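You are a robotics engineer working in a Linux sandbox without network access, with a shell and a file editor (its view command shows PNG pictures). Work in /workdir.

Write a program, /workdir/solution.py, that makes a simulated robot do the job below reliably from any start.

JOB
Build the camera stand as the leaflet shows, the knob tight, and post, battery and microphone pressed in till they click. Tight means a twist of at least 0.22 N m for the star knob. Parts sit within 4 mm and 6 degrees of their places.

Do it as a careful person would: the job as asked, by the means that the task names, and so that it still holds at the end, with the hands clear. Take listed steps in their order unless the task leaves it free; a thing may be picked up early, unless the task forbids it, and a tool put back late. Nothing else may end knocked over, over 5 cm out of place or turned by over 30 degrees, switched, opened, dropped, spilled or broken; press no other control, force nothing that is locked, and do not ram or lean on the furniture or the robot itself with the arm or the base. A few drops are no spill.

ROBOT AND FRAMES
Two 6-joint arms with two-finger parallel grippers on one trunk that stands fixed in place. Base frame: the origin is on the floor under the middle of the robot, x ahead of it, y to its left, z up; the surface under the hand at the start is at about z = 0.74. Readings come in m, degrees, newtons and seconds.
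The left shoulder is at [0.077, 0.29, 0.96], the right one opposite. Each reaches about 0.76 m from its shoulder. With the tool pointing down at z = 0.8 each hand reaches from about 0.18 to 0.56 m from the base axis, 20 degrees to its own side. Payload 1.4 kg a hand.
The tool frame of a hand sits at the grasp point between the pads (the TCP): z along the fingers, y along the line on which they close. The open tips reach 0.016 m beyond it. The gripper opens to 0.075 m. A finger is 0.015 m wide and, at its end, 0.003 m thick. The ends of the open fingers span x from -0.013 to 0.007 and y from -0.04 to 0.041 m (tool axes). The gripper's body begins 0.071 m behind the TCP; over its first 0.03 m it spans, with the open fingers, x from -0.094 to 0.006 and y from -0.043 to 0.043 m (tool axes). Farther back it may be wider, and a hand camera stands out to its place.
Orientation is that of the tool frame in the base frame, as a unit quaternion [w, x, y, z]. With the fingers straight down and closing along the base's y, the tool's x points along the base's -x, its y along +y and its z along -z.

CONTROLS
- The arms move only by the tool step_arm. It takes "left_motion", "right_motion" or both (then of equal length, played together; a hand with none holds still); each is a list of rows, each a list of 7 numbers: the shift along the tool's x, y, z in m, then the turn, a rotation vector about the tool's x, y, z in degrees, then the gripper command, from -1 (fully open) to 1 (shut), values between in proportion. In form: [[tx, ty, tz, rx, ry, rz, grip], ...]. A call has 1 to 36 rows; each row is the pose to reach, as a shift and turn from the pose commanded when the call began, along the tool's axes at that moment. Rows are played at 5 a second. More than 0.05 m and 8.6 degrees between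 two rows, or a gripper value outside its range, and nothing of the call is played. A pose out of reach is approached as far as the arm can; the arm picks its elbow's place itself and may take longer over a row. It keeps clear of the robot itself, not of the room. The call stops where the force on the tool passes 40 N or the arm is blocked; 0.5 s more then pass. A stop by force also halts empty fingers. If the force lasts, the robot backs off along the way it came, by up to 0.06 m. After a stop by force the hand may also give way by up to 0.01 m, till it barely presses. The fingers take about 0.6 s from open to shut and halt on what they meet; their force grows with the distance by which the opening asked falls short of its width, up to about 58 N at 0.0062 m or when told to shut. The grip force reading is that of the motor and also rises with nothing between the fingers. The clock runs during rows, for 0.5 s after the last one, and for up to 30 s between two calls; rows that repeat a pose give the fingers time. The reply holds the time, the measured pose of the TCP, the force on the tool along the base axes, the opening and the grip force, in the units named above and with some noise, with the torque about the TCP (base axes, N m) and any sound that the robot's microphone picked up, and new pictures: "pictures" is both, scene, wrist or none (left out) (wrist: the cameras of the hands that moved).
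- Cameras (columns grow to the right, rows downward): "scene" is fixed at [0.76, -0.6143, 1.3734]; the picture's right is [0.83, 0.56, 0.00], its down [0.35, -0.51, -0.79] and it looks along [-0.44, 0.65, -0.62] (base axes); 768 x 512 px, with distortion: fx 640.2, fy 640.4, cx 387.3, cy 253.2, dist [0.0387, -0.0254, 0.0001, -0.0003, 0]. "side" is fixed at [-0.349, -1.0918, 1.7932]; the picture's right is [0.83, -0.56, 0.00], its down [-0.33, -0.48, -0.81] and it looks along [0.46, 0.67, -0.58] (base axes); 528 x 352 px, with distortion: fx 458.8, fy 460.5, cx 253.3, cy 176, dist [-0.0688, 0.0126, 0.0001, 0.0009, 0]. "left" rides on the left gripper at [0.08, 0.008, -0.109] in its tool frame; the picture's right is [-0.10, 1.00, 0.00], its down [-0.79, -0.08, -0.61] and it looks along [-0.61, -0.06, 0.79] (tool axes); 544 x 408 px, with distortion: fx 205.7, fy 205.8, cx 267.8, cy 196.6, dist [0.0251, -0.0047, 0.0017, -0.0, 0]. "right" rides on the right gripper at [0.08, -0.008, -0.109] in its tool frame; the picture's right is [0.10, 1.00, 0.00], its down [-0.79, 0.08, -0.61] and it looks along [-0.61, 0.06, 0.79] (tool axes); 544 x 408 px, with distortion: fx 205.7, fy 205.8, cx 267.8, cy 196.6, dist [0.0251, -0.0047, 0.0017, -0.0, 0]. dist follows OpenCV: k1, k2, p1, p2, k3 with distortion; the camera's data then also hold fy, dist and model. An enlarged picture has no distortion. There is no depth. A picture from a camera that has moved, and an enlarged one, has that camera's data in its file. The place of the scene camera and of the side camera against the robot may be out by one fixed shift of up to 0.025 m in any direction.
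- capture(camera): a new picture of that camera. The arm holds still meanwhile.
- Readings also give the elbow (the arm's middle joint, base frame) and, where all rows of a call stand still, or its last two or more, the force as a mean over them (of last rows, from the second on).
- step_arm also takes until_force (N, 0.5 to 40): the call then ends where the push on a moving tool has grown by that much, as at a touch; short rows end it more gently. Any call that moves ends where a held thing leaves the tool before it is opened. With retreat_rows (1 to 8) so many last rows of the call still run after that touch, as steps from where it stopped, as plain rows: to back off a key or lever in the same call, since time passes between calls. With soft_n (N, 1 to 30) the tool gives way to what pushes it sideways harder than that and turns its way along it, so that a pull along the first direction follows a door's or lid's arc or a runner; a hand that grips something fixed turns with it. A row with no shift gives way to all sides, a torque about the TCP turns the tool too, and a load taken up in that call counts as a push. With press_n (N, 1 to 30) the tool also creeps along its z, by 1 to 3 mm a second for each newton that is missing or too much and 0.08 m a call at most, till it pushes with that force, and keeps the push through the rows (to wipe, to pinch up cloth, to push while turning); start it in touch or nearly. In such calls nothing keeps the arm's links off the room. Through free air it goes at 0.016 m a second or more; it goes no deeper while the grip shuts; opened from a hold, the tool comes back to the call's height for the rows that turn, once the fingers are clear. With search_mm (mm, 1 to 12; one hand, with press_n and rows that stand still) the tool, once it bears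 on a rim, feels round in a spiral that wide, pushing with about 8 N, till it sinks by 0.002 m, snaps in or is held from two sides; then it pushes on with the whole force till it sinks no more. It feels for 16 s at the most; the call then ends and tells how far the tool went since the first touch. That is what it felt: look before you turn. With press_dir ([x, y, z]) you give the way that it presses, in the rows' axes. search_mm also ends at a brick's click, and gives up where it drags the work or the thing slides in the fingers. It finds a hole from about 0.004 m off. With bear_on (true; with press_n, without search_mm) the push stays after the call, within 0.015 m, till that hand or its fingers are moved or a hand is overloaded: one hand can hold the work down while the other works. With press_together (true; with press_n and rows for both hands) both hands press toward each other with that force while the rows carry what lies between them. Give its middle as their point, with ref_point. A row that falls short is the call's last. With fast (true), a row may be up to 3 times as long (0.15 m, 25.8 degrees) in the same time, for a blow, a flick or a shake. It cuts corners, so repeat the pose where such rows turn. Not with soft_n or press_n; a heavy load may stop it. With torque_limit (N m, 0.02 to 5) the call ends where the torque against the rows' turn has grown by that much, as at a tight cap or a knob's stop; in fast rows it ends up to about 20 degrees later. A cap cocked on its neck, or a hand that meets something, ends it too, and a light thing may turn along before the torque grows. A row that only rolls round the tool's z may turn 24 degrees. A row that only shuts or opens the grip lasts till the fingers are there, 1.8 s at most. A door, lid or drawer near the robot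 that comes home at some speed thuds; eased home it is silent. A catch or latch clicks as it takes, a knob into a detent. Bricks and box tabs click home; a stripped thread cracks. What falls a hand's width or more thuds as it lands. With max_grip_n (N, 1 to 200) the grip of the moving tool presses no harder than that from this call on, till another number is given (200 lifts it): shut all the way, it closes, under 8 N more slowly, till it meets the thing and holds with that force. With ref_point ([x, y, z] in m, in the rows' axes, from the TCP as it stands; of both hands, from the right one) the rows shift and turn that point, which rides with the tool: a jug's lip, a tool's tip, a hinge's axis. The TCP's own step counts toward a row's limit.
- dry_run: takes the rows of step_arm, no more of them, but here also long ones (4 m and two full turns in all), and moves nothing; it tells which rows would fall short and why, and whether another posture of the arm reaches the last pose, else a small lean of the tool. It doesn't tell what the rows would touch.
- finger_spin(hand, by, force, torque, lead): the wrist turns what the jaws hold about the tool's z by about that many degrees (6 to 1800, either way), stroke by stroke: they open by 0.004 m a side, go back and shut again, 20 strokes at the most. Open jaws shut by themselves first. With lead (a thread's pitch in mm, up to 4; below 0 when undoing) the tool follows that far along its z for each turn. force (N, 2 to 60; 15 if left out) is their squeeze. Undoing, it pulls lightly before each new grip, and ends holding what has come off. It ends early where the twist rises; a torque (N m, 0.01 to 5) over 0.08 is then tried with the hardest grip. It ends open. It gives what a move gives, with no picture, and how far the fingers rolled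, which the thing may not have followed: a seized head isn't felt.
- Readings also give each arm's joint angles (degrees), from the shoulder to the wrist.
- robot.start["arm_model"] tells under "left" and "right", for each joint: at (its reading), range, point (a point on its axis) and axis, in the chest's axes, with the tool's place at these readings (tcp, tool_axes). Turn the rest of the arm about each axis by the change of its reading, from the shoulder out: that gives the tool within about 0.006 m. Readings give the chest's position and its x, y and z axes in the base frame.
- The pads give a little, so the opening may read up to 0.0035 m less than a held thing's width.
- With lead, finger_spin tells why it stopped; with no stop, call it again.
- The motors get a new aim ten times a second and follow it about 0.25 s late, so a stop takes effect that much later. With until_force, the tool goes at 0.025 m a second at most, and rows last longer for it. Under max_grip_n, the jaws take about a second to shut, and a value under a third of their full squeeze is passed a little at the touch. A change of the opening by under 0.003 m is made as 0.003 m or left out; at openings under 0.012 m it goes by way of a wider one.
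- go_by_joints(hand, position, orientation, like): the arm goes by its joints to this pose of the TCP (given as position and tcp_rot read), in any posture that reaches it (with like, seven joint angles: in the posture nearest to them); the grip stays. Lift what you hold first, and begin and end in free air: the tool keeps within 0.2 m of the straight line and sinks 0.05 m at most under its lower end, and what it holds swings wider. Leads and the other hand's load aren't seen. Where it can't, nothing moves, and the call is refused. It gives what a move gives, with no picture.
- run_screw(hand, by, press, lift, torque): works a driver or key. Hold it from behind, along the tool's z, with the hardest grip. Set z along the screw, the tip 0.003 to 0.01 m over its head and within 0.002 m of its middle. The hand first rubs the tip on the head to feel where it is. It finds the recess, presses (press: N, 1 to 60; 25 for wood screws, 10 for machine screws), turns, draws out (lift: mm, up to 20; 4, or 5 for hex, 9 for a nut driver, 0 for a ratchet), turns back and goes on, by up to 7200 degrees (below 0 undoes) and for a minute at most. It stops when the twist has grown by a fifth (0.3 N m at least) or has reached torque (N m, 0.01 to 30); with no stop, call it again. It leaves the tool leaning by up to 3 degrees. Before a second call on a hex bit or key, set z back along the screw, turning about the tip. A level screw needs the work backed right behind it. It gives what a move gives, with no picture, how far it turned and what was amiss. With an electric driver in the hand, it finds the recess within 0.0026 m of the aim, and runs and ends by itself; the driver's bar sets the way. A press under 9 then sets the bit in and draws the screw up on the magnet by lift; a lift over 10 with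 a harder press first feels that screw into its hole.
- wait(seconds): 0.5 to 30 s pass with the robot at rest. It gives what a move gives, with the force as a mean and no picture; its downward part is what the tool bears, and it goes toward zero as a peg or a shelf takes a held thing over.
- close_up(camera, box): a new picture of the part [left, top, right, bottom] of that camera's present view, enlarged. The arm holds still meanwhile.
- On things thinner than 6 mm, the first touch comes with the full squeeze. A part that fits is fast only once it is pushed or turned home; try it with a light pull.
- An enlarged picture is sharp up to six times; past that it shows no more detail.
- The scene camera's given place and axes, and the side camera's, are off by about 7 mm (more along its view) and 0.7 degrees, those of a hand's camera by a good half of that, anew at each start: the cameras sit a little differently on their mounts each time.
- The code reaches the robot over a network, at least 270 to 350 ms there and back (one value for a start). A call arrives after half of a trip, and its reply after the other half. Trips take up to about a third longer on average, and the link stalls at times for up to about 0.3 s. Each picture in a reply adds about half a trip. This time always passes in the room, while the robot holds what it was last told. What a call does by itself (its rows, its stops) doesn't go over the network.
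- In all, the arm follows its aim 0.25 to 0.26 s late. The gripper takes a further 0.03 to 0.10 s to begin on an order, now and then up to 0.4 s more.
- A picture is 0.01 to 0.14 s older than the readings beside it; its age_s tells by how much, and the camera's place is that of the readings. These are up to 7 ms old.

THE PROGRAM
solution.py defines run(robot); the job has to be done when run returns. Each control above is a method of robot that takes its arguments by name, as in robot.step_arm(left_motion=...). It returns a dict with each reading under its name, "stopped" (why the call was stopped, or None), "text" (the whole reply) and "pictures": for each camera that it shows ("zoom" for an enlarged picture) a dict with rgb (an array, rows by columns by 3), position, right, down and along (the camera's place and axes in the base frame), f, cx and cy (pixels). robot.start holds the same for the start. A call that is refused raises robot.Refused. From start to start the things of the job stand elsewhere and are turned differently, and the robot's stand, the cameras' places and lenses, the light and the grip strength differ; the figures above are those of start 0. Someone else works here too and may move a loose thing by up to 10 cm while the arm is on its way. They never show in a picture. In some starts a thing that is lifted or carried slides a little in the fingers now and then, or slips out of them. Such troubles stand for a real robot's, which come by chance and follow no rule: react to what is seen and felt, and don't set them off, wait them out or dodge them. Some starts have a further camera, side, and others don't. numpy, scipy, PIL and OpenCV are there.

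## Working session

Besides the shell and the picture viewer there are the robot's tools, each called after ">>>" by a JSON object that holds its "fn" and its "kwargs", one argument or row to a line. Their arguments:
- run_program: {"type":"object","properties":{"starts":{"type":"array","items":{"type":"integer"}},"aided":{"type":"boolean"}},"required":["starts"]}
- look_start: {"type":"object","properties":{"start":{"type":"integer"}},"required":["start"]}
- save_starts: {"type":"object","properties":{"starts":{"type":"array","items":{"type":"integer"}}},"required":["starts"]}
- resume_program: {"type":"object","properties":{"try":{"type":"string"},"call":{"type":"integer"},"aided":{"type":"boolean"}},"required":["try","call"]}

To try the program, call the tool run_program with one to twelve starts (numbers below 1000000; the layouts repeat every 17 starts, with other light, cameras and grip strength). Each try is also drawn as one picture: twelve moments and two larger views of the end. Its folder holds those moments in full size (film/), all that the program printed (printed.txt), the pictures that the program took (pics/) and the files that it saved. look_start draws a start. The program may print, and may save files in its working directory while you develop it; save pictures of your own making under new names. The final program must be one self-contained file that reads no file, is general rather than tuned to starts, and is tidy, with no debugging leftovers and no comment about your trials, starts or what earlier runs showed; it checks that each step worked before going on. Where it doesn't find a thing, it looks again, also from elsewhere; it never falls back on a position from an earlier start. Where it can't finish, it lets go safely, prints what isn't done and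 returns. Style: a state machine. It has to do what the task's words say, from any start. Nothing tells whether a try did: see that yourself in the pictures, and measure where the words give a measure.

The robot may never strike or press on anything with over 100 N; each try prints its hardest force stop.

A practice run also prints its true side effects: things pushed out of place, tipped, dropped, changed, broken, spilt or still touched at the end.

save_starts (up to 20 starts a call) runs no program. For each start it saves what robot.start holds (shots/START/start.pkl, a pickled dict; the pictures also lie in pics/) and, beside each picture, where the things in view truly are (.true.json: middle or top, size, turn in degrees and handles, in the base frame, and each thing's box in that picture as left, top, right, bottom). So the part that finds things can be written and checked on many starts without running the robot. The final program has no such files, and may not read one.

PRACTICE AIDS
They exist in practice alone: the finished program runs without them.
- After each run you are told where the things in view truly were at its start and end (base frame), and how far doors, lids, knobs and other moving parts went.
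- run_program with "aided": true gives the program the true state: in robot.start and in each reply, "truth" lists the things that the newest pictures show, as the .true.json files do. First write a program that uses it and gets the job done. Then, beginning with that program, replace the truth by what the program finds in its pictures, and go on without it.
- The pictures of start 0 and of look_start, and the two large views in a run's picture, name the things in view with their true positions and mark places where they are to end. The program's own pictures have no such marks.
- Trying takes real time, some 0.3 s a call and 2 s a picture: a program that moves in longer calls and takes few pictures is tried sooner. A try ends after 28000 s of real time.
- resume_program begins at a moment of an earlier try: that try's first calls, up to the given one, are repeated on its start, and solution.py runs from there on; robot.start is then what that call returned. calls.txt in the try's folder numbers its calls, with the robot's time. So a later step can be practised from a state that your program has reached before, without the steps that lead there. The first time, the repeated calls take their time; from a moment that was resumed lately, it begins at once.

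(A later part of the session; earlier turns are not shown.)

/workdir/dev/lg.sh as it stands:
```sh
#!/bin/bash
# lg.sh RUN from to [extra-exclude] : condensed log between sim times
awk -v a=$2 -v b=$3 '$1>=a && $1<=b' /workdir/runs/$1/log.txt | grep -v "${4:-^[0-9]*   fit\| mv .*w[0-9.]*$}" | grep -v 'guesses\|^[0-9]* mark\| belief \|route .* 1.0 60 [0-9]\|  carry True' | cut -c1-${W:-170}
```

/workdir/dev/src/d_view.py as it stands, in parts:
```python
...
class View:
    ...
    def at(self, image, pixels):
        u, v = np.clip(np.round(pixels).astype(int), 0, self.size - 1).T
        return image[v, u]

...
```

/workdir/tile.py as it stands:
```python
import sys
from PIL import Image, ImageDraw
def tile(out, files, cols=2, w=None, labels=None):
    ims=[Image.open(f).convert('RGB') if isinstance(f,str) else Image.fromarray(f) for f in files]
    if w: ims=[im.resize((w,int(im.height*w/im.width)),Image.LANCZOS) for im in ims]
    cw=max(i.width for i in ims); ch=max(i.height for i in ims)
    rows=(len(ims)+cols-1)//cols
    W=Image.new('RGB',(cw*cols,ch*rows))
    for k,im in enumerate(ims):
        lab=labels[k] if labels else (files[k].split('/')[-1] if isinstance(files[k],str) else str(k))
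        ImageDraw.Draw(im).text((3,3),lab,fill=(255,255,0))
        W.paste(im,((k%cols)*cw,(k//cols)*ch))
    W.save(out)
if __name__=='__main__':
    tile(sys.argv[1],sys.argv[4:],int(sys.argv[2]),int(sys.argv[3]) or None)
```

```bash
cd /workdir; grep -E 'mark camera|== (grasp|release|align) camera|verdicts camera' runs/028_start89/log.txt; echo; W=200 dev/lg.sh 028_start86 38 70 'belief|mark' | head -40
```

```text
0 verdicts camera 0.69 [True] up [-0. -0.  1.]
856 == grasp camera call 401
867 == align camera call 407
892 == release camera call 415
927 mark camera -1 0.83 -0.44
936 mark camera 1 0.85 0.88
955 mark camera 1 1.72 1.49
971 mark camera 1 0.63 1.9

39   fit 29 left plate OK  s0.82 n35 seen0.05 sur0.9 tint1.00 c0.00 [3.5 0.3 1. ] [ 0.  -0.5  0.2] 
39   fit 29 left block OK  s0.67 n145 seen0.61 sur1.1 tint1.00 c0.00 [-0.3 -0.5 -2. ] [-0.1  0.1  0.1] 
39   fit 30 left post OK  s0.69 n258 seen0.89 sur0.8 tint0.86 c0.00 [-0.2  0.4 -0.6] [-0.5 -0.1 -0. ] 
39   fit 31 scene post OK  s0.75 n335 seen0.86 sur0.5 tint0.97 c0.00 [ 0.1 -0.1  0.2] [ 0.1  0.  -0.1] 
43   fit 32 left post OK  s0.64 n295 seen0.89 sur1.1 tint0.51 c0.00 [-1.4 -0.5  0.3] [-0.1  0.1 -0. ] 
48   fit 33 left post OK  s0.64 n263 seen0.80 sur1.9 tint0.69 c0.00 [-0.1 -1.2 -0.4] [-0.   0.1 -0.3] 
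48 pick miss [-0.5   1.82 -0.04] [-0.08 -0.17 -0.28]
48 == grasp post call 35
50 grasped 0.0156 0.016
53 == carry post call 37
53   fit 34 left post BAD s0.43 n217 seen0.67 sur2.1 tint0.85 c0.00 [-3.4  0.1 -4.1] [0.1 2.6 0.5] 
53   fit 35 scene post OK  s0.54 n234 seen0.60 sur2.2 tint1.00 c0.00 [-2.4 -2.3 -3.7] [-2.  -0.1  0.9] 
53   fit 36 right post OK  s0.46 n247 seen0.65 sur2.9 tint1.00 c0.00 [-0.7  1.9 -5.8] [ 1.7  0.5 -0.6] 
53 plan post 0 False ('left', 0.33, 0.016, [-0.0, -2.0, 131.0], 'skew', 0, 'tilt', 22, None)
61   fit 37 left plate OK  s0.56 n528 seen0.68 sur0.8 tint0.71 c0.00 [-1.6  1.1 -1.6] [0.2 0.2 0.1] 
61   fit 37 left block BAD s0.09 n315 seen1.00 sur2.2 tint0.66 c0.00 [-0.8  0.  -2.8] [-0.3  0.2  0.2] 
61 == align post call 42
61   fit 38 left post BAD s0.34 n221 seen0.67 sur0.9 tint1.00 c0.00 [-0.5  0.4  0.4] [ 0.   0.  -0.1] 
61   fit 38 left plate OK  s0.58 n525 seen0.68 sur0.5 tint0.72 c0.00 [0.1 0.1 0.2] [ 0. -0.  0.] 
61   shifted post post
61   fit 39 scene post OK  s0.74 n262 seen0.68 sur4.9 tint0.99 c0.00 [ -5.1  -0.8 -20.3] [-0.5  3.1  0.1] 
61   fit 39 scene plate OK  s0.69 n278 seen0.34 sur1.3 tint1.00 c0.00 [ 0.2  0.4 -0.1] [ 0.   0.  -0.1] 
61   shifted post post
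61   fit 40 right post OK  s0.69 n279 seen0.73 sur1.3 tint1.00 c0.00 [-0.9  0.  -0.6] [0.1 1.4 0.8] 
61   shifted plate plate
61   fit 40 right plate OK  s0.61 n354 seen0.44 sur1.2 tint0.87 c0.00 [2.9 1.3 0.6] [ 0.1 -0.1 -0.1] 
61 misplaced [-2.93 -4.58 30.33] [-1.86  0.24  0.96] sigma [0.29 0.16 0.29] [False, True, True] [True, True, True]
61 !! MISHAP the post has slid in the fingers
61 == recover post call 45
68 == carry post call 47
68   fit 41 left post OK  s0.69 n287 seen0.87 sur1.8 tint0.70 c0.00 [-0.1  0.2  0.2] [ 0.3  0.  -0.4] 
68   fit 42 scene post OK  s0.69 n265 seen0.69 sur0.8 tint0.99 c0.00 [-0.2 -0.4 -0.1] [-0.   0.1 -0.1] 
68 plan post 0 False ('left', 0.45, 0.016, [0.0, 1.0, 155.0], 'skew', 0, 'tilt', 24, None)
```

```bash
cd /workdir; python3 - <<'EOF'
import glob,re
for f in sorted(glob.glob('runs/02[2-8]_start*/log.txt')):
    L=open(f).read().split('\n');o=[]
    for n in ('camera','battery'):
        v=[];at={}
        for l in L:
            m=re.match(r'\d+ mark %s (-?1) (\S+) (\S+)'%n,l)
            if m: v.append((int(m[1]),float(m[2]),abs(float(m[3]))))
            for st in ('choose','insert'):
                if f'== {st} {n}' in l and st not in at: at[st]=(len(v),v[-1][2] if v else 0)
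        o.append(f"{n[:3]} choose {at.get('choose')} insert {at.get('insert')} flips {sum(1 for l in L if re.match(r'\d+ mark %s .* -\d\S*$'%n,l))}")
    print(f[5:16],' | '.join(o))
EOF
ls runs/028_start89; grep -c side runs/028_start89/log.txt; head -5 dev/p1.py dev/p2.py dev/w3.py | cut -c1-200
```

```text
022_start17 cam choose None insert None flips 0 | bat choose None insert None flips 0
023_start18 cam choose None insert None flips 1 | bat choose None insert None flips 0
023_start22 cam choose None insert None flips 0 | bat choose None insert None flips 0
023_start24 cam choose None insert None flips 1 | bat choose None insert None flips 0
023_start27 cam choose None insert None flips 0 | bat choose None insert None flips 0
024_start21 cam choose (1, 0.73) insert (2, 0.53) flips 2 | bat choose (3, 2.11) insert (10, 7.36) flips 0
024_start23 cam choose (2, 1.16) insert (10, 6.02) flips 1 | bat choose (1, 0.77) insert (8, 5.46) flips 0
024_start31 cam choose (1, 0.62) insert (1, 0.62) flips 1 | bat choose (2, 1.64) insert (11, 7.82) flips 0
024_start32 cam choose (1, 0.42) insert (12, 7.28) flips 0 | bat choose (2, 1.62) insert (9, 5.69) flips 0
024_start33 cam choose (1, 0.49) insert (2, 1.19) flips 0 | bat choose (2, 1.73) insert (12, 8.59) flips 0
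024_start35 cam choose (2, 0.81) insert (9, 5.49) flips 1 | bat choose (2, 1.62) insert (10, 6.23) flips 0
024_start36 cam choose (2, 0.55) insert (14, 8.12) flips 1 | bat choose (2, 1.41) insert (14, 7.1) flips 0
024_start37 cam choose (2, 0.76) insert (11, 5.34) flips 1 | bat choose (2, 1.39) insert (17, 9.28) flips 0
024_start39 cam choose (1, 0.7) insert (6, 4.34) flips 0 | bat choose (2, 1.53) insert (11, 5.82) flips 0
024_start41 cam choose (1, 0.8) insert (8, 4.93) flips 1 | bat choose (2, 1.88) insert (8, 5.46) flips 0
024_start42 cam choose (2, 0.88) insert (10, 5.52) flips 0 | bat choose (2, 1.73) insert (8, 5.16) flips 0
024_start44 cam choose (2, 0.79) insert (3, 1.11) flips 0 | bat choose (2, 1.7) insert (9, 6.68) flips 0
025_start51 cam choose (2, 1.01) insert (12, 5.56) flips 0 | bat choose (2, 1.35) insert (8, 4.76) flips 0
025_start52 cam choose (1, 0.31) insert (7, 5.07) flips 1 | bat choose (2, 1.64) insert (9, 5.83) flips 0
025_start53 cam choose (2, 0.52) insert (11, 7.25) flips 1 | bat choose (2, 1.42) insert (10, 4.56) flips 0
025_start58 cam choose (2, 1.18) insert (18, 10.11) flips 1 | bat choose (2, 1.77) insert (10, 6.69) flips 0
025_start59 cam choose (2, 0.85) insert (19, 4.44) flips 0 | bat choose (2, 1.66) insert None flips 0
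025_start60 cam choose (0, 0) insert (2, 1.39) flips 1 | bat choose (2, 1.56) insert (10, 6.08) flips 0
025_start61 cam choose (2, 1.04) insert (5, 2.39) flips 0 | bat choose (2, 1.71) insert (8, 5.54) flips 0
025_start62 cam choose (0, 0) insert (17, 8.81) flips 1 | bat choose (2, 1.63) insert (9, 6.49) flips 0
025_start63 cam choose (1, 0.57) insert (5, 2.9) flips 0 | bat choose (2, 1.37) insert (10, 5.86) flips 0
025_start64 cam choose (1, 0.77) insert (11, 6.95) flips 1 | bat choose (2, 1.61) insert (11, 6.52) flips 0
025_start65 cam choose (1, 0.56) insert (1, 0.56) flips 1 | bat choose (2, 1.64) insert (8, 5.61) flips 0
025_start66 cam choose (1, 0.42) insert (15, 8.1) flips 0 | bat choose (2, 1.68) insert (8, 5.03) flips 0
026_start59 cam choose (2, 0.85) insert (14, 7.16) flips 0 | bat choose (2, 1.66) insert (11, 6.97) flips 0
026_start65 cam choose (1, 0.56) insert (8, 4.89) flips 1 | bat choose (2, 1.64) insert (8, 5.59) flips 0
026_start71 cam choose (2, 0.78) insert (12, 5.36) flips 1 | bat choose (2, 1.21) insert (17, 8.85) flips 0
026_start72 cam choose (1, 0.69) insert (7, 3.84) flips 1 | bat choose (2, 1.54) insert (8, 6.09) flips 0
026_start73 cam choose (1, 0.33) insert (7, 3.13) flips 0 | bat choose (2, 1.72) insert (10, 4.52) flips 0
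026_start74 cam choose (0, 0) insert (8, 4.85) flips 1 | bat choose (2, 1.43) insert (10, 6.75) flips 0
026_start76 cam choose (2, 1.15) insert (10, 5.93) flips 0 | bat choose (2, 1.64) insert (9, 5.84) flips 0
026_start77 cam choose (2, 0.64) insert (13, 7.57) flips 1 | bat choose (2, 1.61) insert (13, 8.18) flips 0
026_start80 cam choose (1, 0.29) insert (6, 2.71) flips 0 | bat choose (1, 0.8) insert (8, 4.71) flips 0
026_start81 cam choose (0, 0) insert (0, 0) flips 2 | bat choose None insert None flips 0
026_start83 cam choose (1, 0.52) insert (15, 9.68) flips 0 | bat choose (2, 1.59) insert (8, 5.01) flips 0
026_start84 cam choose (2, 0.62) insert (3, 0.73) flips 0 | bat choose (2, 1.74) insert (11, 7.21) flips 0
027_start81 cam choose (0, 0) insert (9, 9.0) flips 0 | bat choose (2, 1.71) insert (16, 10.2) flips 0
028_start85 cam choose (2, 0.76) insert (5, 0.71) flips 0 | bat choose (2, 1.5) insert (8, 4.92) flips 0
028_start86 cam choose (0, 0) insert (17, 7.24) flips 1 | bat choose (2, 1.45) insert (10, 6.13) flips 0
028_start87 cam choose (1, 0.6) insert (8, 5.9) flips 1 | bat choose (2, 1.39) insert (10, 4.47) flips 0
028_start88 cam choose (0, 0) insert (11, 5.19) flips 1 | bat choose (2, 1.19) insert (17, 9.23) flips 0
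028_start89 cam choose (0, 0) insert (0, 0) flips 1 | bat choose (3, 2.56) insert (11, 8.41) flips 0
028_start90 cam choose (2, 0.59) insert (5, 1.49) flips 0 | bat choose (2, 1.4) insert (10, 4.76) flips 0
028_start91 cam choose (1, 0.63) insert (15, 7.92) flips 1 | bat choose (2, 1.35) insert (9, 6.24) flips 0
028_start92 cam choose (1, 0.48) insert (10, 5.92) flips 1 | bat choose (2, 1.73) insert (17, 8.3) flips 0
028_start93 cam choose (2, 0.88) insert (12, 5.66) flips 0 | bat choose (2, 1.66) insert (8, 4.95) flips 0
028_start94 cam choose (1, 0.14) insert (6, 4.31) flips 1 | bat choose (2, 1.57) insert (9, 5.06) flips 0
028_start95 cam choose (2, 1.03) insert (6, 3.2) flips 0 | bat choose (2, 1.53) insert (8, 5.48) flips 0
028_start96 cam choose (0, 0) insert (2, 0.5) flips 2 | bat choose (2, 1.6) insert (9, 6.53) flips 0
calls.txt
film
film.png
log.txt
moves.pkl
ov
pics
printed.txt
solution.py
st
9
==> dev/p1.py <==
from base import *
def world(s):
    st,tr=shot(s);b=Belief()
    for h in SIDE: b.add_arm(h,PERCHES[h][0])
    for s2 in range(s%17,51,17):

==> dev/p2.py <==
from p1 import *
from collections import Counter
def draw(b,P,extra=()):
    im=np.full((420,560,3),255,np.uint8);px=lambda p:np.c_[280-p[:,1]*560,440-(p[:,0]-.1)*600].astype(np.int32)
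    cv2.polylines(im,[px(P.ground)],True,(0,160,0))

==> dev/w3.py <==
exec(open('base.py').read())
from multiprocessing import Pool
R=pickle.load(open('carries.pkl','rb'))
class Done(Exception): pass
def one(r):
```

```bash
cd /workdir; python3 - <<'EOF'
import glob,re,numpy as np
for n in ('camera','battery'):
  M=[];P=[]
  for f in sorted(glob.glob('runs/02[4-8]_start*/log.txt')):
    L=open(f).read().split('\n');v=[];cam=None
    for l in L:
        m=re.match(r'\d+ +fit \d+ (\w+) %s'%n,l)
        if m: cam=m[1]
        if re.match(r'\d+ guesses \w+ %s'%n,l): v=[]
        m=re.match(r'(\d+) mark %s (-?1) (\S+) (\S+)'%n,l)
        if m: v.append((int(m[2]),float(m[3]),float(m[4]),cam,f[5:16],m[1]))
    s=1
    for sign,c,tot,cam,run,t in v[::-1]:
        if tot<0: s=-s
        (M if sign*s>0 else P).append((c,cam,run,t))
  print(n,'marked',len(M),np.percentile([m[0] for m in M],[0,2,10,50,100]),sorted(M)[:8])
  print(n,'plain',len(P),np.percentile([m[0] for m in P] or [0],[0,50,90,98,100]),sorted(P)[-10:])
EOF
sed -n 1,40p dev/p1.py
```

```text
camera marked 368 [0.27   0.3868 0.63   1.14   2.17  ] [(0.27, 'left', '028_start90', '744'), (0.31, 'left', '026_start73', '730'), (0.35, 'scene', '025_start62', '862'), (0.36, 'right', '025_start53', '0'), (0.36, 'scene', '025_start62', '856'), (0.37, 'right', '024_start36', '0'), (0.37, 'scene', '028_start86', '762'), (0.38, 'scene', '028_start86', '768')]
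camera plain 256 [0.01  0.1   0.365 0.479 0.76 ] [(0.45, 'right', '026_start72', '931'), (0.45, 'scene', '026_start77', '955'), (0.45, 'scene', '028_start86', '906'), (0.47, 'scene', '028_start86', '936'), (0.48, 'scene', '028_start86', '1069'), (0.49, 'scene', '026_start77', '987'), (0.5, 'right', '024_start41', '831'), (0.53, 'scene', '028_start86', '926'), (0.59, 'right', '025_start59', '992'), (0.76, 'scene', '028_start88', '763')]
battery marked 667 [0.44   0.6432 0.836  1.05   1.75  ] [(0.44, 'left', '024_start37', '805'), (0.44, 'left', '026_start71', '769'), (0.44, 'left', '026_start71', '774'), (0.47, 'left', '024_start37', '800'), (0.47, 'left', '028_start88', '845'), (0.5, 'left', '028_start88', '840'), (0.56, 'left', '026_start71', '782'), (0.57, 'left', '024_start37', '815')]
battery plain 0 [0. 0. 0. 0. 0.] []
from base import *
def world(s):
    st,tr=shot(s);b=Belief()
    for h in SIDE: b.add_arm(h,PERCHES[h][0])
    for s2 in range(s%17,51,17):
      tr=shot(s2)[1]
      for n in PARTS:
        W=true_pose(tr,n)
        if W is None or n in b: continue
        if n=='microphone':
            t=[t for t in tr if t['name']=='microphone'][0];R=PARTS[n].rests[0];ax=R[:3,2]
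            W=pose(rz(MICS[s%17]*DEG-np.arctan2(ax[1],ax[0])),(0,0,TABLE))@R;W[:2,3]+=(np.array(t['centre'])-apply(W,(0,0,0.049)))[:2]
        b.put(n,None,W,spread(1,1,1,1,1,1))
    P=Planner(b);P.ground.note_parts([apply(b.where(n),PARTS[n].shape.corners) for n in PARTS]);P.ground.bare[:]=1;b.attach('post','block');return b,P
MICS=dict(zip([0,1,2,3,9,10,11,12,13,14,15,16],[-132,-163,-69,-89,-157,5,10,-53,-19,16,-100,-23]))
for l in open('/workdir/dev/mics.txt'):
    import re;MICS[int(l.split()[0])]=int(re.search(r', (-?\d+)\)',l).group(1)) if ')' in l else 0
def dbg(rm,tag,op,load=None):
    TRACE['why']=1;o=[]
    for T,a,t in rm.last_route[0]:
        rm.gaps(rm.joints(T),op,load);k=sorted(rm.why,key=rm.why.get)[:2];o.append(f'{(T[:3,3]*1e3).round()} '+' '.join(f'{x} {rm.why[x]*1e3:.0f}' for x in k))
    print('   ',tag,rm.side,rm.last_route[1],*o);TRACE['why']=0
def both(rm,a,b,op,load=None):
    global tight
    r=rm.route(a,b,op,load)
    if r is None: tight+=1;r=rm.route(a,b,op,load,TIGHT,500)
    return r
tight=0
def carry(b,P,n,p):
    tl=lambda T:round(np.degrees(np.arccos(-T[2,2])))
    rm=P.room(p.side,(),True);A=p.pick(b.where(n));op=p.opening(b.where(n));W=p.spot if p.spot is not None else rm.seat(n)@p.likeness;B=W@p.grasp
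    line=f' {p.side[0].upper()}{tl(A)}>{tl(B)}'+('s' if p.spot is not None else '')+('k' if p.skew else '')
    r1=both(rm,b.joints[p.side],rm.joints(rm.way_out(A,op)),op)
    if not r1: dbg(rm,'r1',op)
    up=P.lift_for(n);rm.things.pop(n);load=apply(inv(p.grasp),PARTS[n].skin)
    r2=both(rm,rm.joints(shift(z=up)@A),rm.joints(shift(z=LIFT if p.spot is not None else PARTS[n].clear+HOVER)@B),p.width,load)
    if not r2: dbg(rm,'r2',p.width,load)
    b.put(n,None,W,spread(1,1,1,1,1,1));rm=P.room(p.side,(),True);op=opening_for(p.width,B);r3=both(rm,rm.joints(rm.way_out(B,op)),b.joints[p.side],op)
    if not r3: dbg(rm,'r3',op)
    return line+('' if r1 and r2 and r3 and max(map(len,(r1,r2,r3)))<4 else '('+''.join('X' if r is None else str(len(r)) for r in (r1,r2,r3))+')')
```

```bash
cd /workdir; W=200 dev/lg.sh 028_start96 793 935 'belief' | grep -v judge | tail -n +8 | grep -vE 'fit [0-9]+ \w+ (plate|block)' | head -60; grep -E '^(793|8[0-9][0-9]) (guesses|verdicts|mark cam|improv)' runs/028_start96/log.txt | cut -c1-200; python3 tile.py view/v.png 3 520 runs/028_start96/ov/{174,176,177,185,186,187}.jpg
```

```text
793   fit 187 left camera BAD s0.14 n241 seen0.80 sur5.0 tint0.86 c0.00 [13.  -0.5 12.7] [ 0.3 -1.2  0.4] 
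793   fit 188 side camera BAD s0.17 n166 seen0.52 sur1.7 tint0.77 c0.00 [  1.4 -14.2   4.8] [-0.5 -0.   0.1] 
793 verdicts camera 0.72 [None, False, False] up [-0.96  0.01 -0.29]
793 == next_step camera call 395
793 == look_ahead camera call 396
793 == choose camera call 396
793 plan camera 0 False None
793 improvised camera 0
793 !! MISHAP no way to take the camera
793 == recover camera call 396
824 == next_step camera call 398
824 == search camera call 399
824   fit 197 right camera OK  s0.58 n451 seen1.00 sur1.9 tint1.00 c0.00 [-1.  -1.7  2.3] [-1.  -0.2 -0.1] 
824 verdicts camera 0.76 [True] up [-0.    0.02  1.  ]
824 == next_step camera call 406
824 == look_ahead camera call 407
824 == choose camera call 407
824 plan camera 0 False ('right', 1.45, 0.046, [-5.0, 0.0, 61.0], 'skew', 0, 'tilt', 30, None)
824 == approach camera call 407
846   fit 199 right camera OK  s0.59 n399 seen1.00 sur1.3 tint1.00 c0.00 [-0.2 -1.2  0.8] [-0.4  0.1  0.1] 
846   fit 200 scene camera OK  s0.72 n351 seen0.79 sur0.5 tint1.00 c0.00 [-0.1  0.2 -0.4] [ 0.1  0.  -0. ] 
851   fit 201 right camera OK  s0.56 n396 seen1.00 sur0.8 tint0.89 c0.00 [-0.3 -0.3  0.3] [-0.2  0.1  0.1] 
856   fit 202 right camera OK  s0.56 n372 seen1.00 sur2.1 tint0.85 c0.00 [0.5 1.7 0.5] [ 0.  -0.1  0.2] 
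856 pick miss [-0.05  0.07 -0.29] [ 0.06  0.1  -0.04]
856 == grasp camera call 416
858 grasped 0.0456 0.046
860 == carry camera call 418
860   fit 203 right camera OK  s0.62 n345 seen0.93 sur0.8 tint0.88 c0.00 [-0.3  0.2  1. ] [-1.4 -0.5  0.1] 
860   fit 204 scene camera OK  s0.66 n182 seen0.41 sur2.3 tint0.94 c0.00 [ 0.5 -1.6 -0.8] [-0.1  0.3 -0.2] 
860 plan camera 0 False ('right', 0.86, 0.046, [-5.0, -0.0, 61.0], 'skew', 0, 'tilt', 30, None)
860 route right 1.0 60 None True k=0 [ 634. -348.  821.] table 19 lamp 37 [ 456. -118.  988.] arm 9 plate 50
860 route right 0.7 100 3 True 
878 == align camera call 423
878   fit 206 right camera OK  s0.65 n345 seen0.93 sur0.5 tint0.92 c0.00 [ 0.  -0.1  0. ] [-0.1  0.1  0. ] 
878   fit 206 right arm OK  s0.83 n197 seen0.35 sur1.6 tint0.96 c0.00 [-0.1  1.3 -1.2] [ 0.   0.1 -0.1] 
878   fit 207 scene camera OK  s0.65 n271 seen0.60 sur1.9 tint0.90 c0.00 [ 0.5  0.6 -1. ] [ 0.1  0.1 -0.3] 
878   fit 207 scene arm OK  s0.81 n307 seen0.50 sur1.0 tint1.00 c0.00 [-0.3  0.  -0. ] [ 0.  -0.1  0. ] 
878 misplaced [ 0.88  3.83 44.99] [0.54 0.07 0.13] sigma [0.26 0.17 0.23] [True, True] [True, True]
884   fit 208 right camera OK  s0.72 n74 seen0.20 sur2.7 tint1.00 c0.00 [-0.2 -0.   0.1] [ 0.2  0.1 -0.1] 
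884   fit 208 right arm OK  s0.82 n136 seen0.25 sur1.5 tint1.00 c0.00 [ 0.3  0.3 -0.6] [ 0.  0. -0.] 
884   fit 209 scene camera OK  s0.72 n172 seen0.38 sur2.0 tint1.00 c0.00 [ 0.1  0.4 -0.7] [ 0.1  0.1 -0.1] 
884   fit 209 scene arm OK  s0.83 n296 seen0.48 sur0.9 tint0.99 c0.00 [-0.1  0.  -0.1] [ 0. -0.  0.] 
884 misplaced [ 0.84  1.56 38.22] [ 0.31  0.15 -0.08] sigma [0.2  0.11 0.19] [True, True] [True, True]
884 == insert camera call 428
891 sunk [ 0.29 -0.01 13.41] [-2.  -0.6 -2.5]
899 wiggled [-0.25  0.75  5.25] [-0.9 -0.3 -2.3]
899 == lower camera call 430
903 home [ 1.24 -0.32  2.88] [ 0.  -0.6  0.4]
903 == release camera call 431
908   fit 210 right camera OK  s0.62 n346 seen0.88 sur0.9 tint0.94 c0.00 [ 0.3 -0.7 -1.3] [1.3 0.3 0. ] 
908   fit 210 right arm OK  s0.63 n105 seen0.18 sur1.9 tint1.00 c0.00 [-0.5  1.4 -1.6] [0.1 0.2 0.1] 
908   fit 211 scene camera OK  s0.54 n325 seen0.73 sur2.1 tint0.94 c0.00 [ 0.1  0.6 -0.5] [-0.2  0.5 -0.3] 
908   fit 211 scene arm OK  s0.77 n215 seen0.35 sur1.2 tint1.00 c0.00 [-0.2  0.1 -0. ] [ 0. -0.  0.] 
908 == check_seat camera call 436
908 seated camera [ 0.98 -0.51  2.12] [ 0.11 -1.62 -0.54]
908 == next_step camera call 436
908 == look_ahead battery call 437
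908 == choose battery call 437
908 plan battery 0 False ('right', 1.23, 0.042, [0.0, 3.0, 29.0], 'skew', 0, 'tilt', 15, None)
908 == approach battery call 437
793 guesses scene camera 0.0 [(0.48, [630.0, -341.0]), (0.4, [453.0, -278.0]), (0.36, [543.0, -260.0]), (0.31, [489.0, -278.0])]
793 guesses scene camera 0.0 [(0.48, [630.0, -341.0]), (0.42, [351.0, 274.0]), (0.4, [453.0, -278.0]), (0.39, [732.0, 313.0])]
793 guesses scene camera 0.0 [(0.82, [479.0, -250.0]), (0.65, [663.0, -295.0]), (0.65, [662.0, -371.0]), (0.65, [530.0, -201.0])]
793 guesses scene camera 0.012 [(0.83, [485.0, -259.0]), (0.65, [484.0, -229.0]), (0.65, [485.0, -251.0]), (0.57, [476.0, -142.0])]
793 mark camera -1 0.98 -0.63
793 verdicts camera 0.72 [None, False, False] up [-0.96  0.01 -0.29]
793 improvised camera 0
824 guesses scene camera 0.0 [(0.4, [546.0, -65.0]), (0.38, [546.0, -260.0]), (0.36, [555.0, -122.0]), (0.35, [456.0, -269.0])]
824 guesses scene camera 0.0 [(0.48, [630.0, -344.0]), (0.43, [351.0, 271.0]), (0.4, [546.0, -65.0]), (0.4, [732.0, 313.0])]
824 guesses scene camera 0.0 [(0.88, [478.0, -244.0]), (0.68, [485.0, -245.0]), (0.65, [663.0, -295.0]), (0.65, [662.0, -371.0])]
824 guesses scene camera 0.012 [(0.76, [454.0, -175.0]), (0.75, [489.0, -211.0]), (0.71, [460.0, -188.0]), (0.71, [481.0, -244.0])]
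824 mark camera -1 0.84 -0.5
824 verdicts camera 0.76 [True] up [-0.    0.02  1.  ]
```

View /workdir/view/v.png

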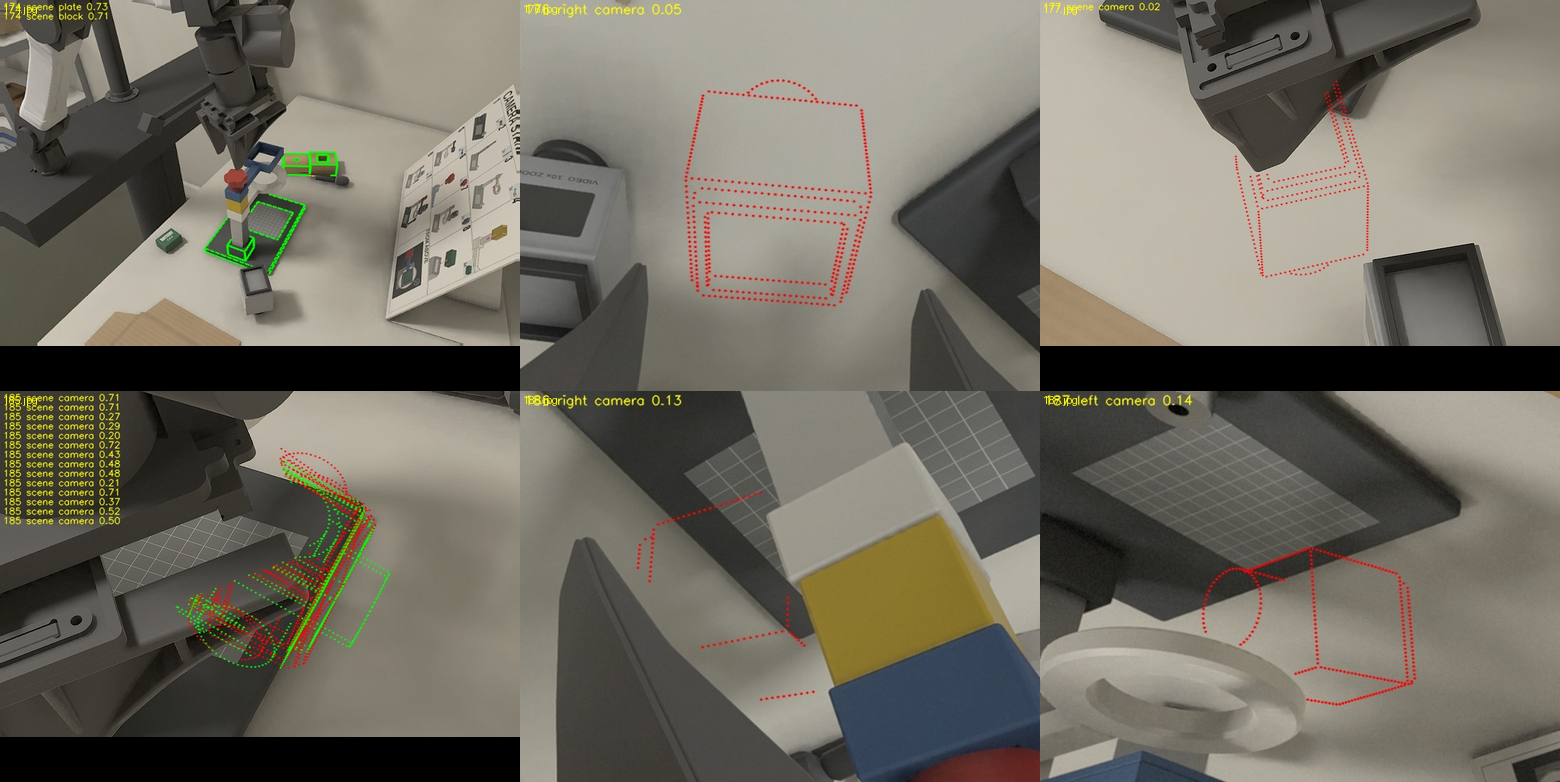

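```bash
cd /workdir; grep -hE 'verdicts' runs/02[3-8]_start*/log.txt | grep -v True | cut -c1-110 | sort -k3,3 -k4,4n | awk '{print}' | head -60
```

```text
618 verdicts arm 0.61 [None, False, False]
1868 verdicts battery 0.47 [False, None, False] up [-0.  0.  1.]
1281 verdicts battery 0.49 [None, False, False] up [-0.  0.  1.]
1557 verdicts battery 0.49 [None, False, False] up [0. 0. 1.]
1804 verdicts battery 0.49 [None, False, False] up [0. 0. 1.]
1890 verdicts battery 0.49 [False, False, False] up [1.   0.09 0.03]
1441 verdicts battery 0.5 [None, False, False] up [-0.  0.  1.]
2136 verdicts battery 0.51 [None, None, None] up [ 0.01 -0.01  1.  ]
1392 verdicts battery 0.52 [None, None, False] up [ 0.93 -0.16 -0.32]
1749 verdicts battery 0.55 [False, False, False] up [ 0. -0.  1.]
1990 verdicts battery 0.62 [None, None, False] up [ 0.91 -0.27 -0.3 ]
2102 verdicts battery 0.62 [None, None, False] up [ 0.91 -0.28 -0.31]
1868 verdicts battery 0.75 [False, None, False] up [ 0.19 -0.14  0.97]
828 verdicts camera 0.55 [False, False, None] up [ 0.96  0.11 -0.26]
859 verdicts camera 0.59 [False, False, None] up [ 0.96  0.1  -0.25]
793 verdicts camera 0.72 [None, False, False] up [-0.96  0.01 -0.29]
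769 verdicts knob 0.6 [False, False, False]
808 verdicts knob 0.6 [False, False, False]
779 verdicts knob 0.61 [False, False, False]
855 verdicts knob 0.61 [False, False, False]
885 verdicts knob 0.61 [False, False, False]
895 verdicts knob 0.61 [False, False, False]
817 verdicts knob 0.62 [False, False, False]
846 verdicts knob 0.62 [False, False, False]
105 verdicts post 0.46 [False, False, False]
814 verdicts post 0.47 [None, None, None]
754 verdicts post 0.49 [False, False, False]
446 verdicts post 0.51 [None, None, None]
915 verdicts post 0.52 [None, False, None]
89 verdicts post 0.53 [False, False, None]
89 verdicts post 0.54 [False, False, False]
1074 verdicts post 0.55 [False, False, False]
357 verdicts post 0.61 [None, None, False]
89 verdicts post 0.64 [False, False, False]
```

```bash
cd /workdir/dev; sed -n 40,80p p1.py; cat par.sh; nproc; head -30 src/a_math.py; grep -n "def downward" -A10 src/a_math.py
```

```text
    return line+('' if r1 and r2 and r3 and max(map(len,(r1,r2,r3)))<4 else '('+''.join('X' if r is None else str(len(r)) for r in (r1,r2,r3))+')')
if __name__=='__main__':
  G={}
  for s in map(int,sys.argv[1].split(',')):
    b,P=world(s);P.grasps=G;line=f'{s}';t=time.time()
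    if len(sys.argv)>2: TRACE['file']=sys.stdout
    for i,n in enumerate(STEPS):
        if i and P.plan(n,seated=STEPS[:i]) is None:
            p=P.plan(n,seated=STEPS[:i],early=True);line+=f' early {n[:4]}'+(carry(b,P,n,p) if p else ' NONE')
    line+=' %.0fs'%(time.time()-t);t=time.time()
    for n in STEPS:
        line+=f' |{n[:2]}'
        for _ in range(4):
            p=P.plan(n)
            if p is None: line+=' NONE';break
            line+=carry(b,P,n,p)
            if p.spot is None: break
        b.put(n,None,P.room('left').seat(n),spread(1,1,1,1,1,1))
    print(line,'tight',tight,'%.0fs'%(time.time()-t),flush=True)
#!/bin/bash
# par.sh script listA listB [args]
export OMP_NUM_THREADS=1 OPENBLAS_NUM_THREADS=1
timeout 560 python3 $1 $2 $4 > o1.txt 2>&1 &
timeout 560 python3 $1 $3 $4 > o2.txt 2>&1
wait; cat o1.txt o2.txt
2
"""Builds the camera stand: post, lamp, spacer, arm, knob (tightened), camera, battery and microphone.

Edge models of the parts are fitted to the pictures (Sight). The fits and the joint readings feed one estimate of
where everything truly is (Belief). From that, the Planner chooses grasps and free ways, Hands moves the soft arms,
and the Builder, a state machine, takes the job from step to step and checks each.
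"""
from contextlib import suppress
from copy import deepcopy
from itertools import product

import cv2
import numpy as np
from scipy.spatial import ConvexHull
from scipy.spatial.transform import Rotation

MM = 1e-3
DEG = np.pi / 180
X, Y, Z = np.eye(3)
TABLE = 0.74


# ---------------------------------------------------------------- geometry

def rot(v):
    return cv2.Rodrigues(np.asarray(v, float).reshape(3))[0]


def rotvec(R):
    return Rotation.from_matrix(R[:3, :3]).as_rotvec()

179:def downward(position, heading=0.0, tilt=0.0):
180-    """A tool pose whose fingers point down and lean by tilt toward heading; the camera is behind."""
181-    return pose(rz(heading) @ ry(-tilt) @ np.diag([-1.0, 1, -1]), position)
```

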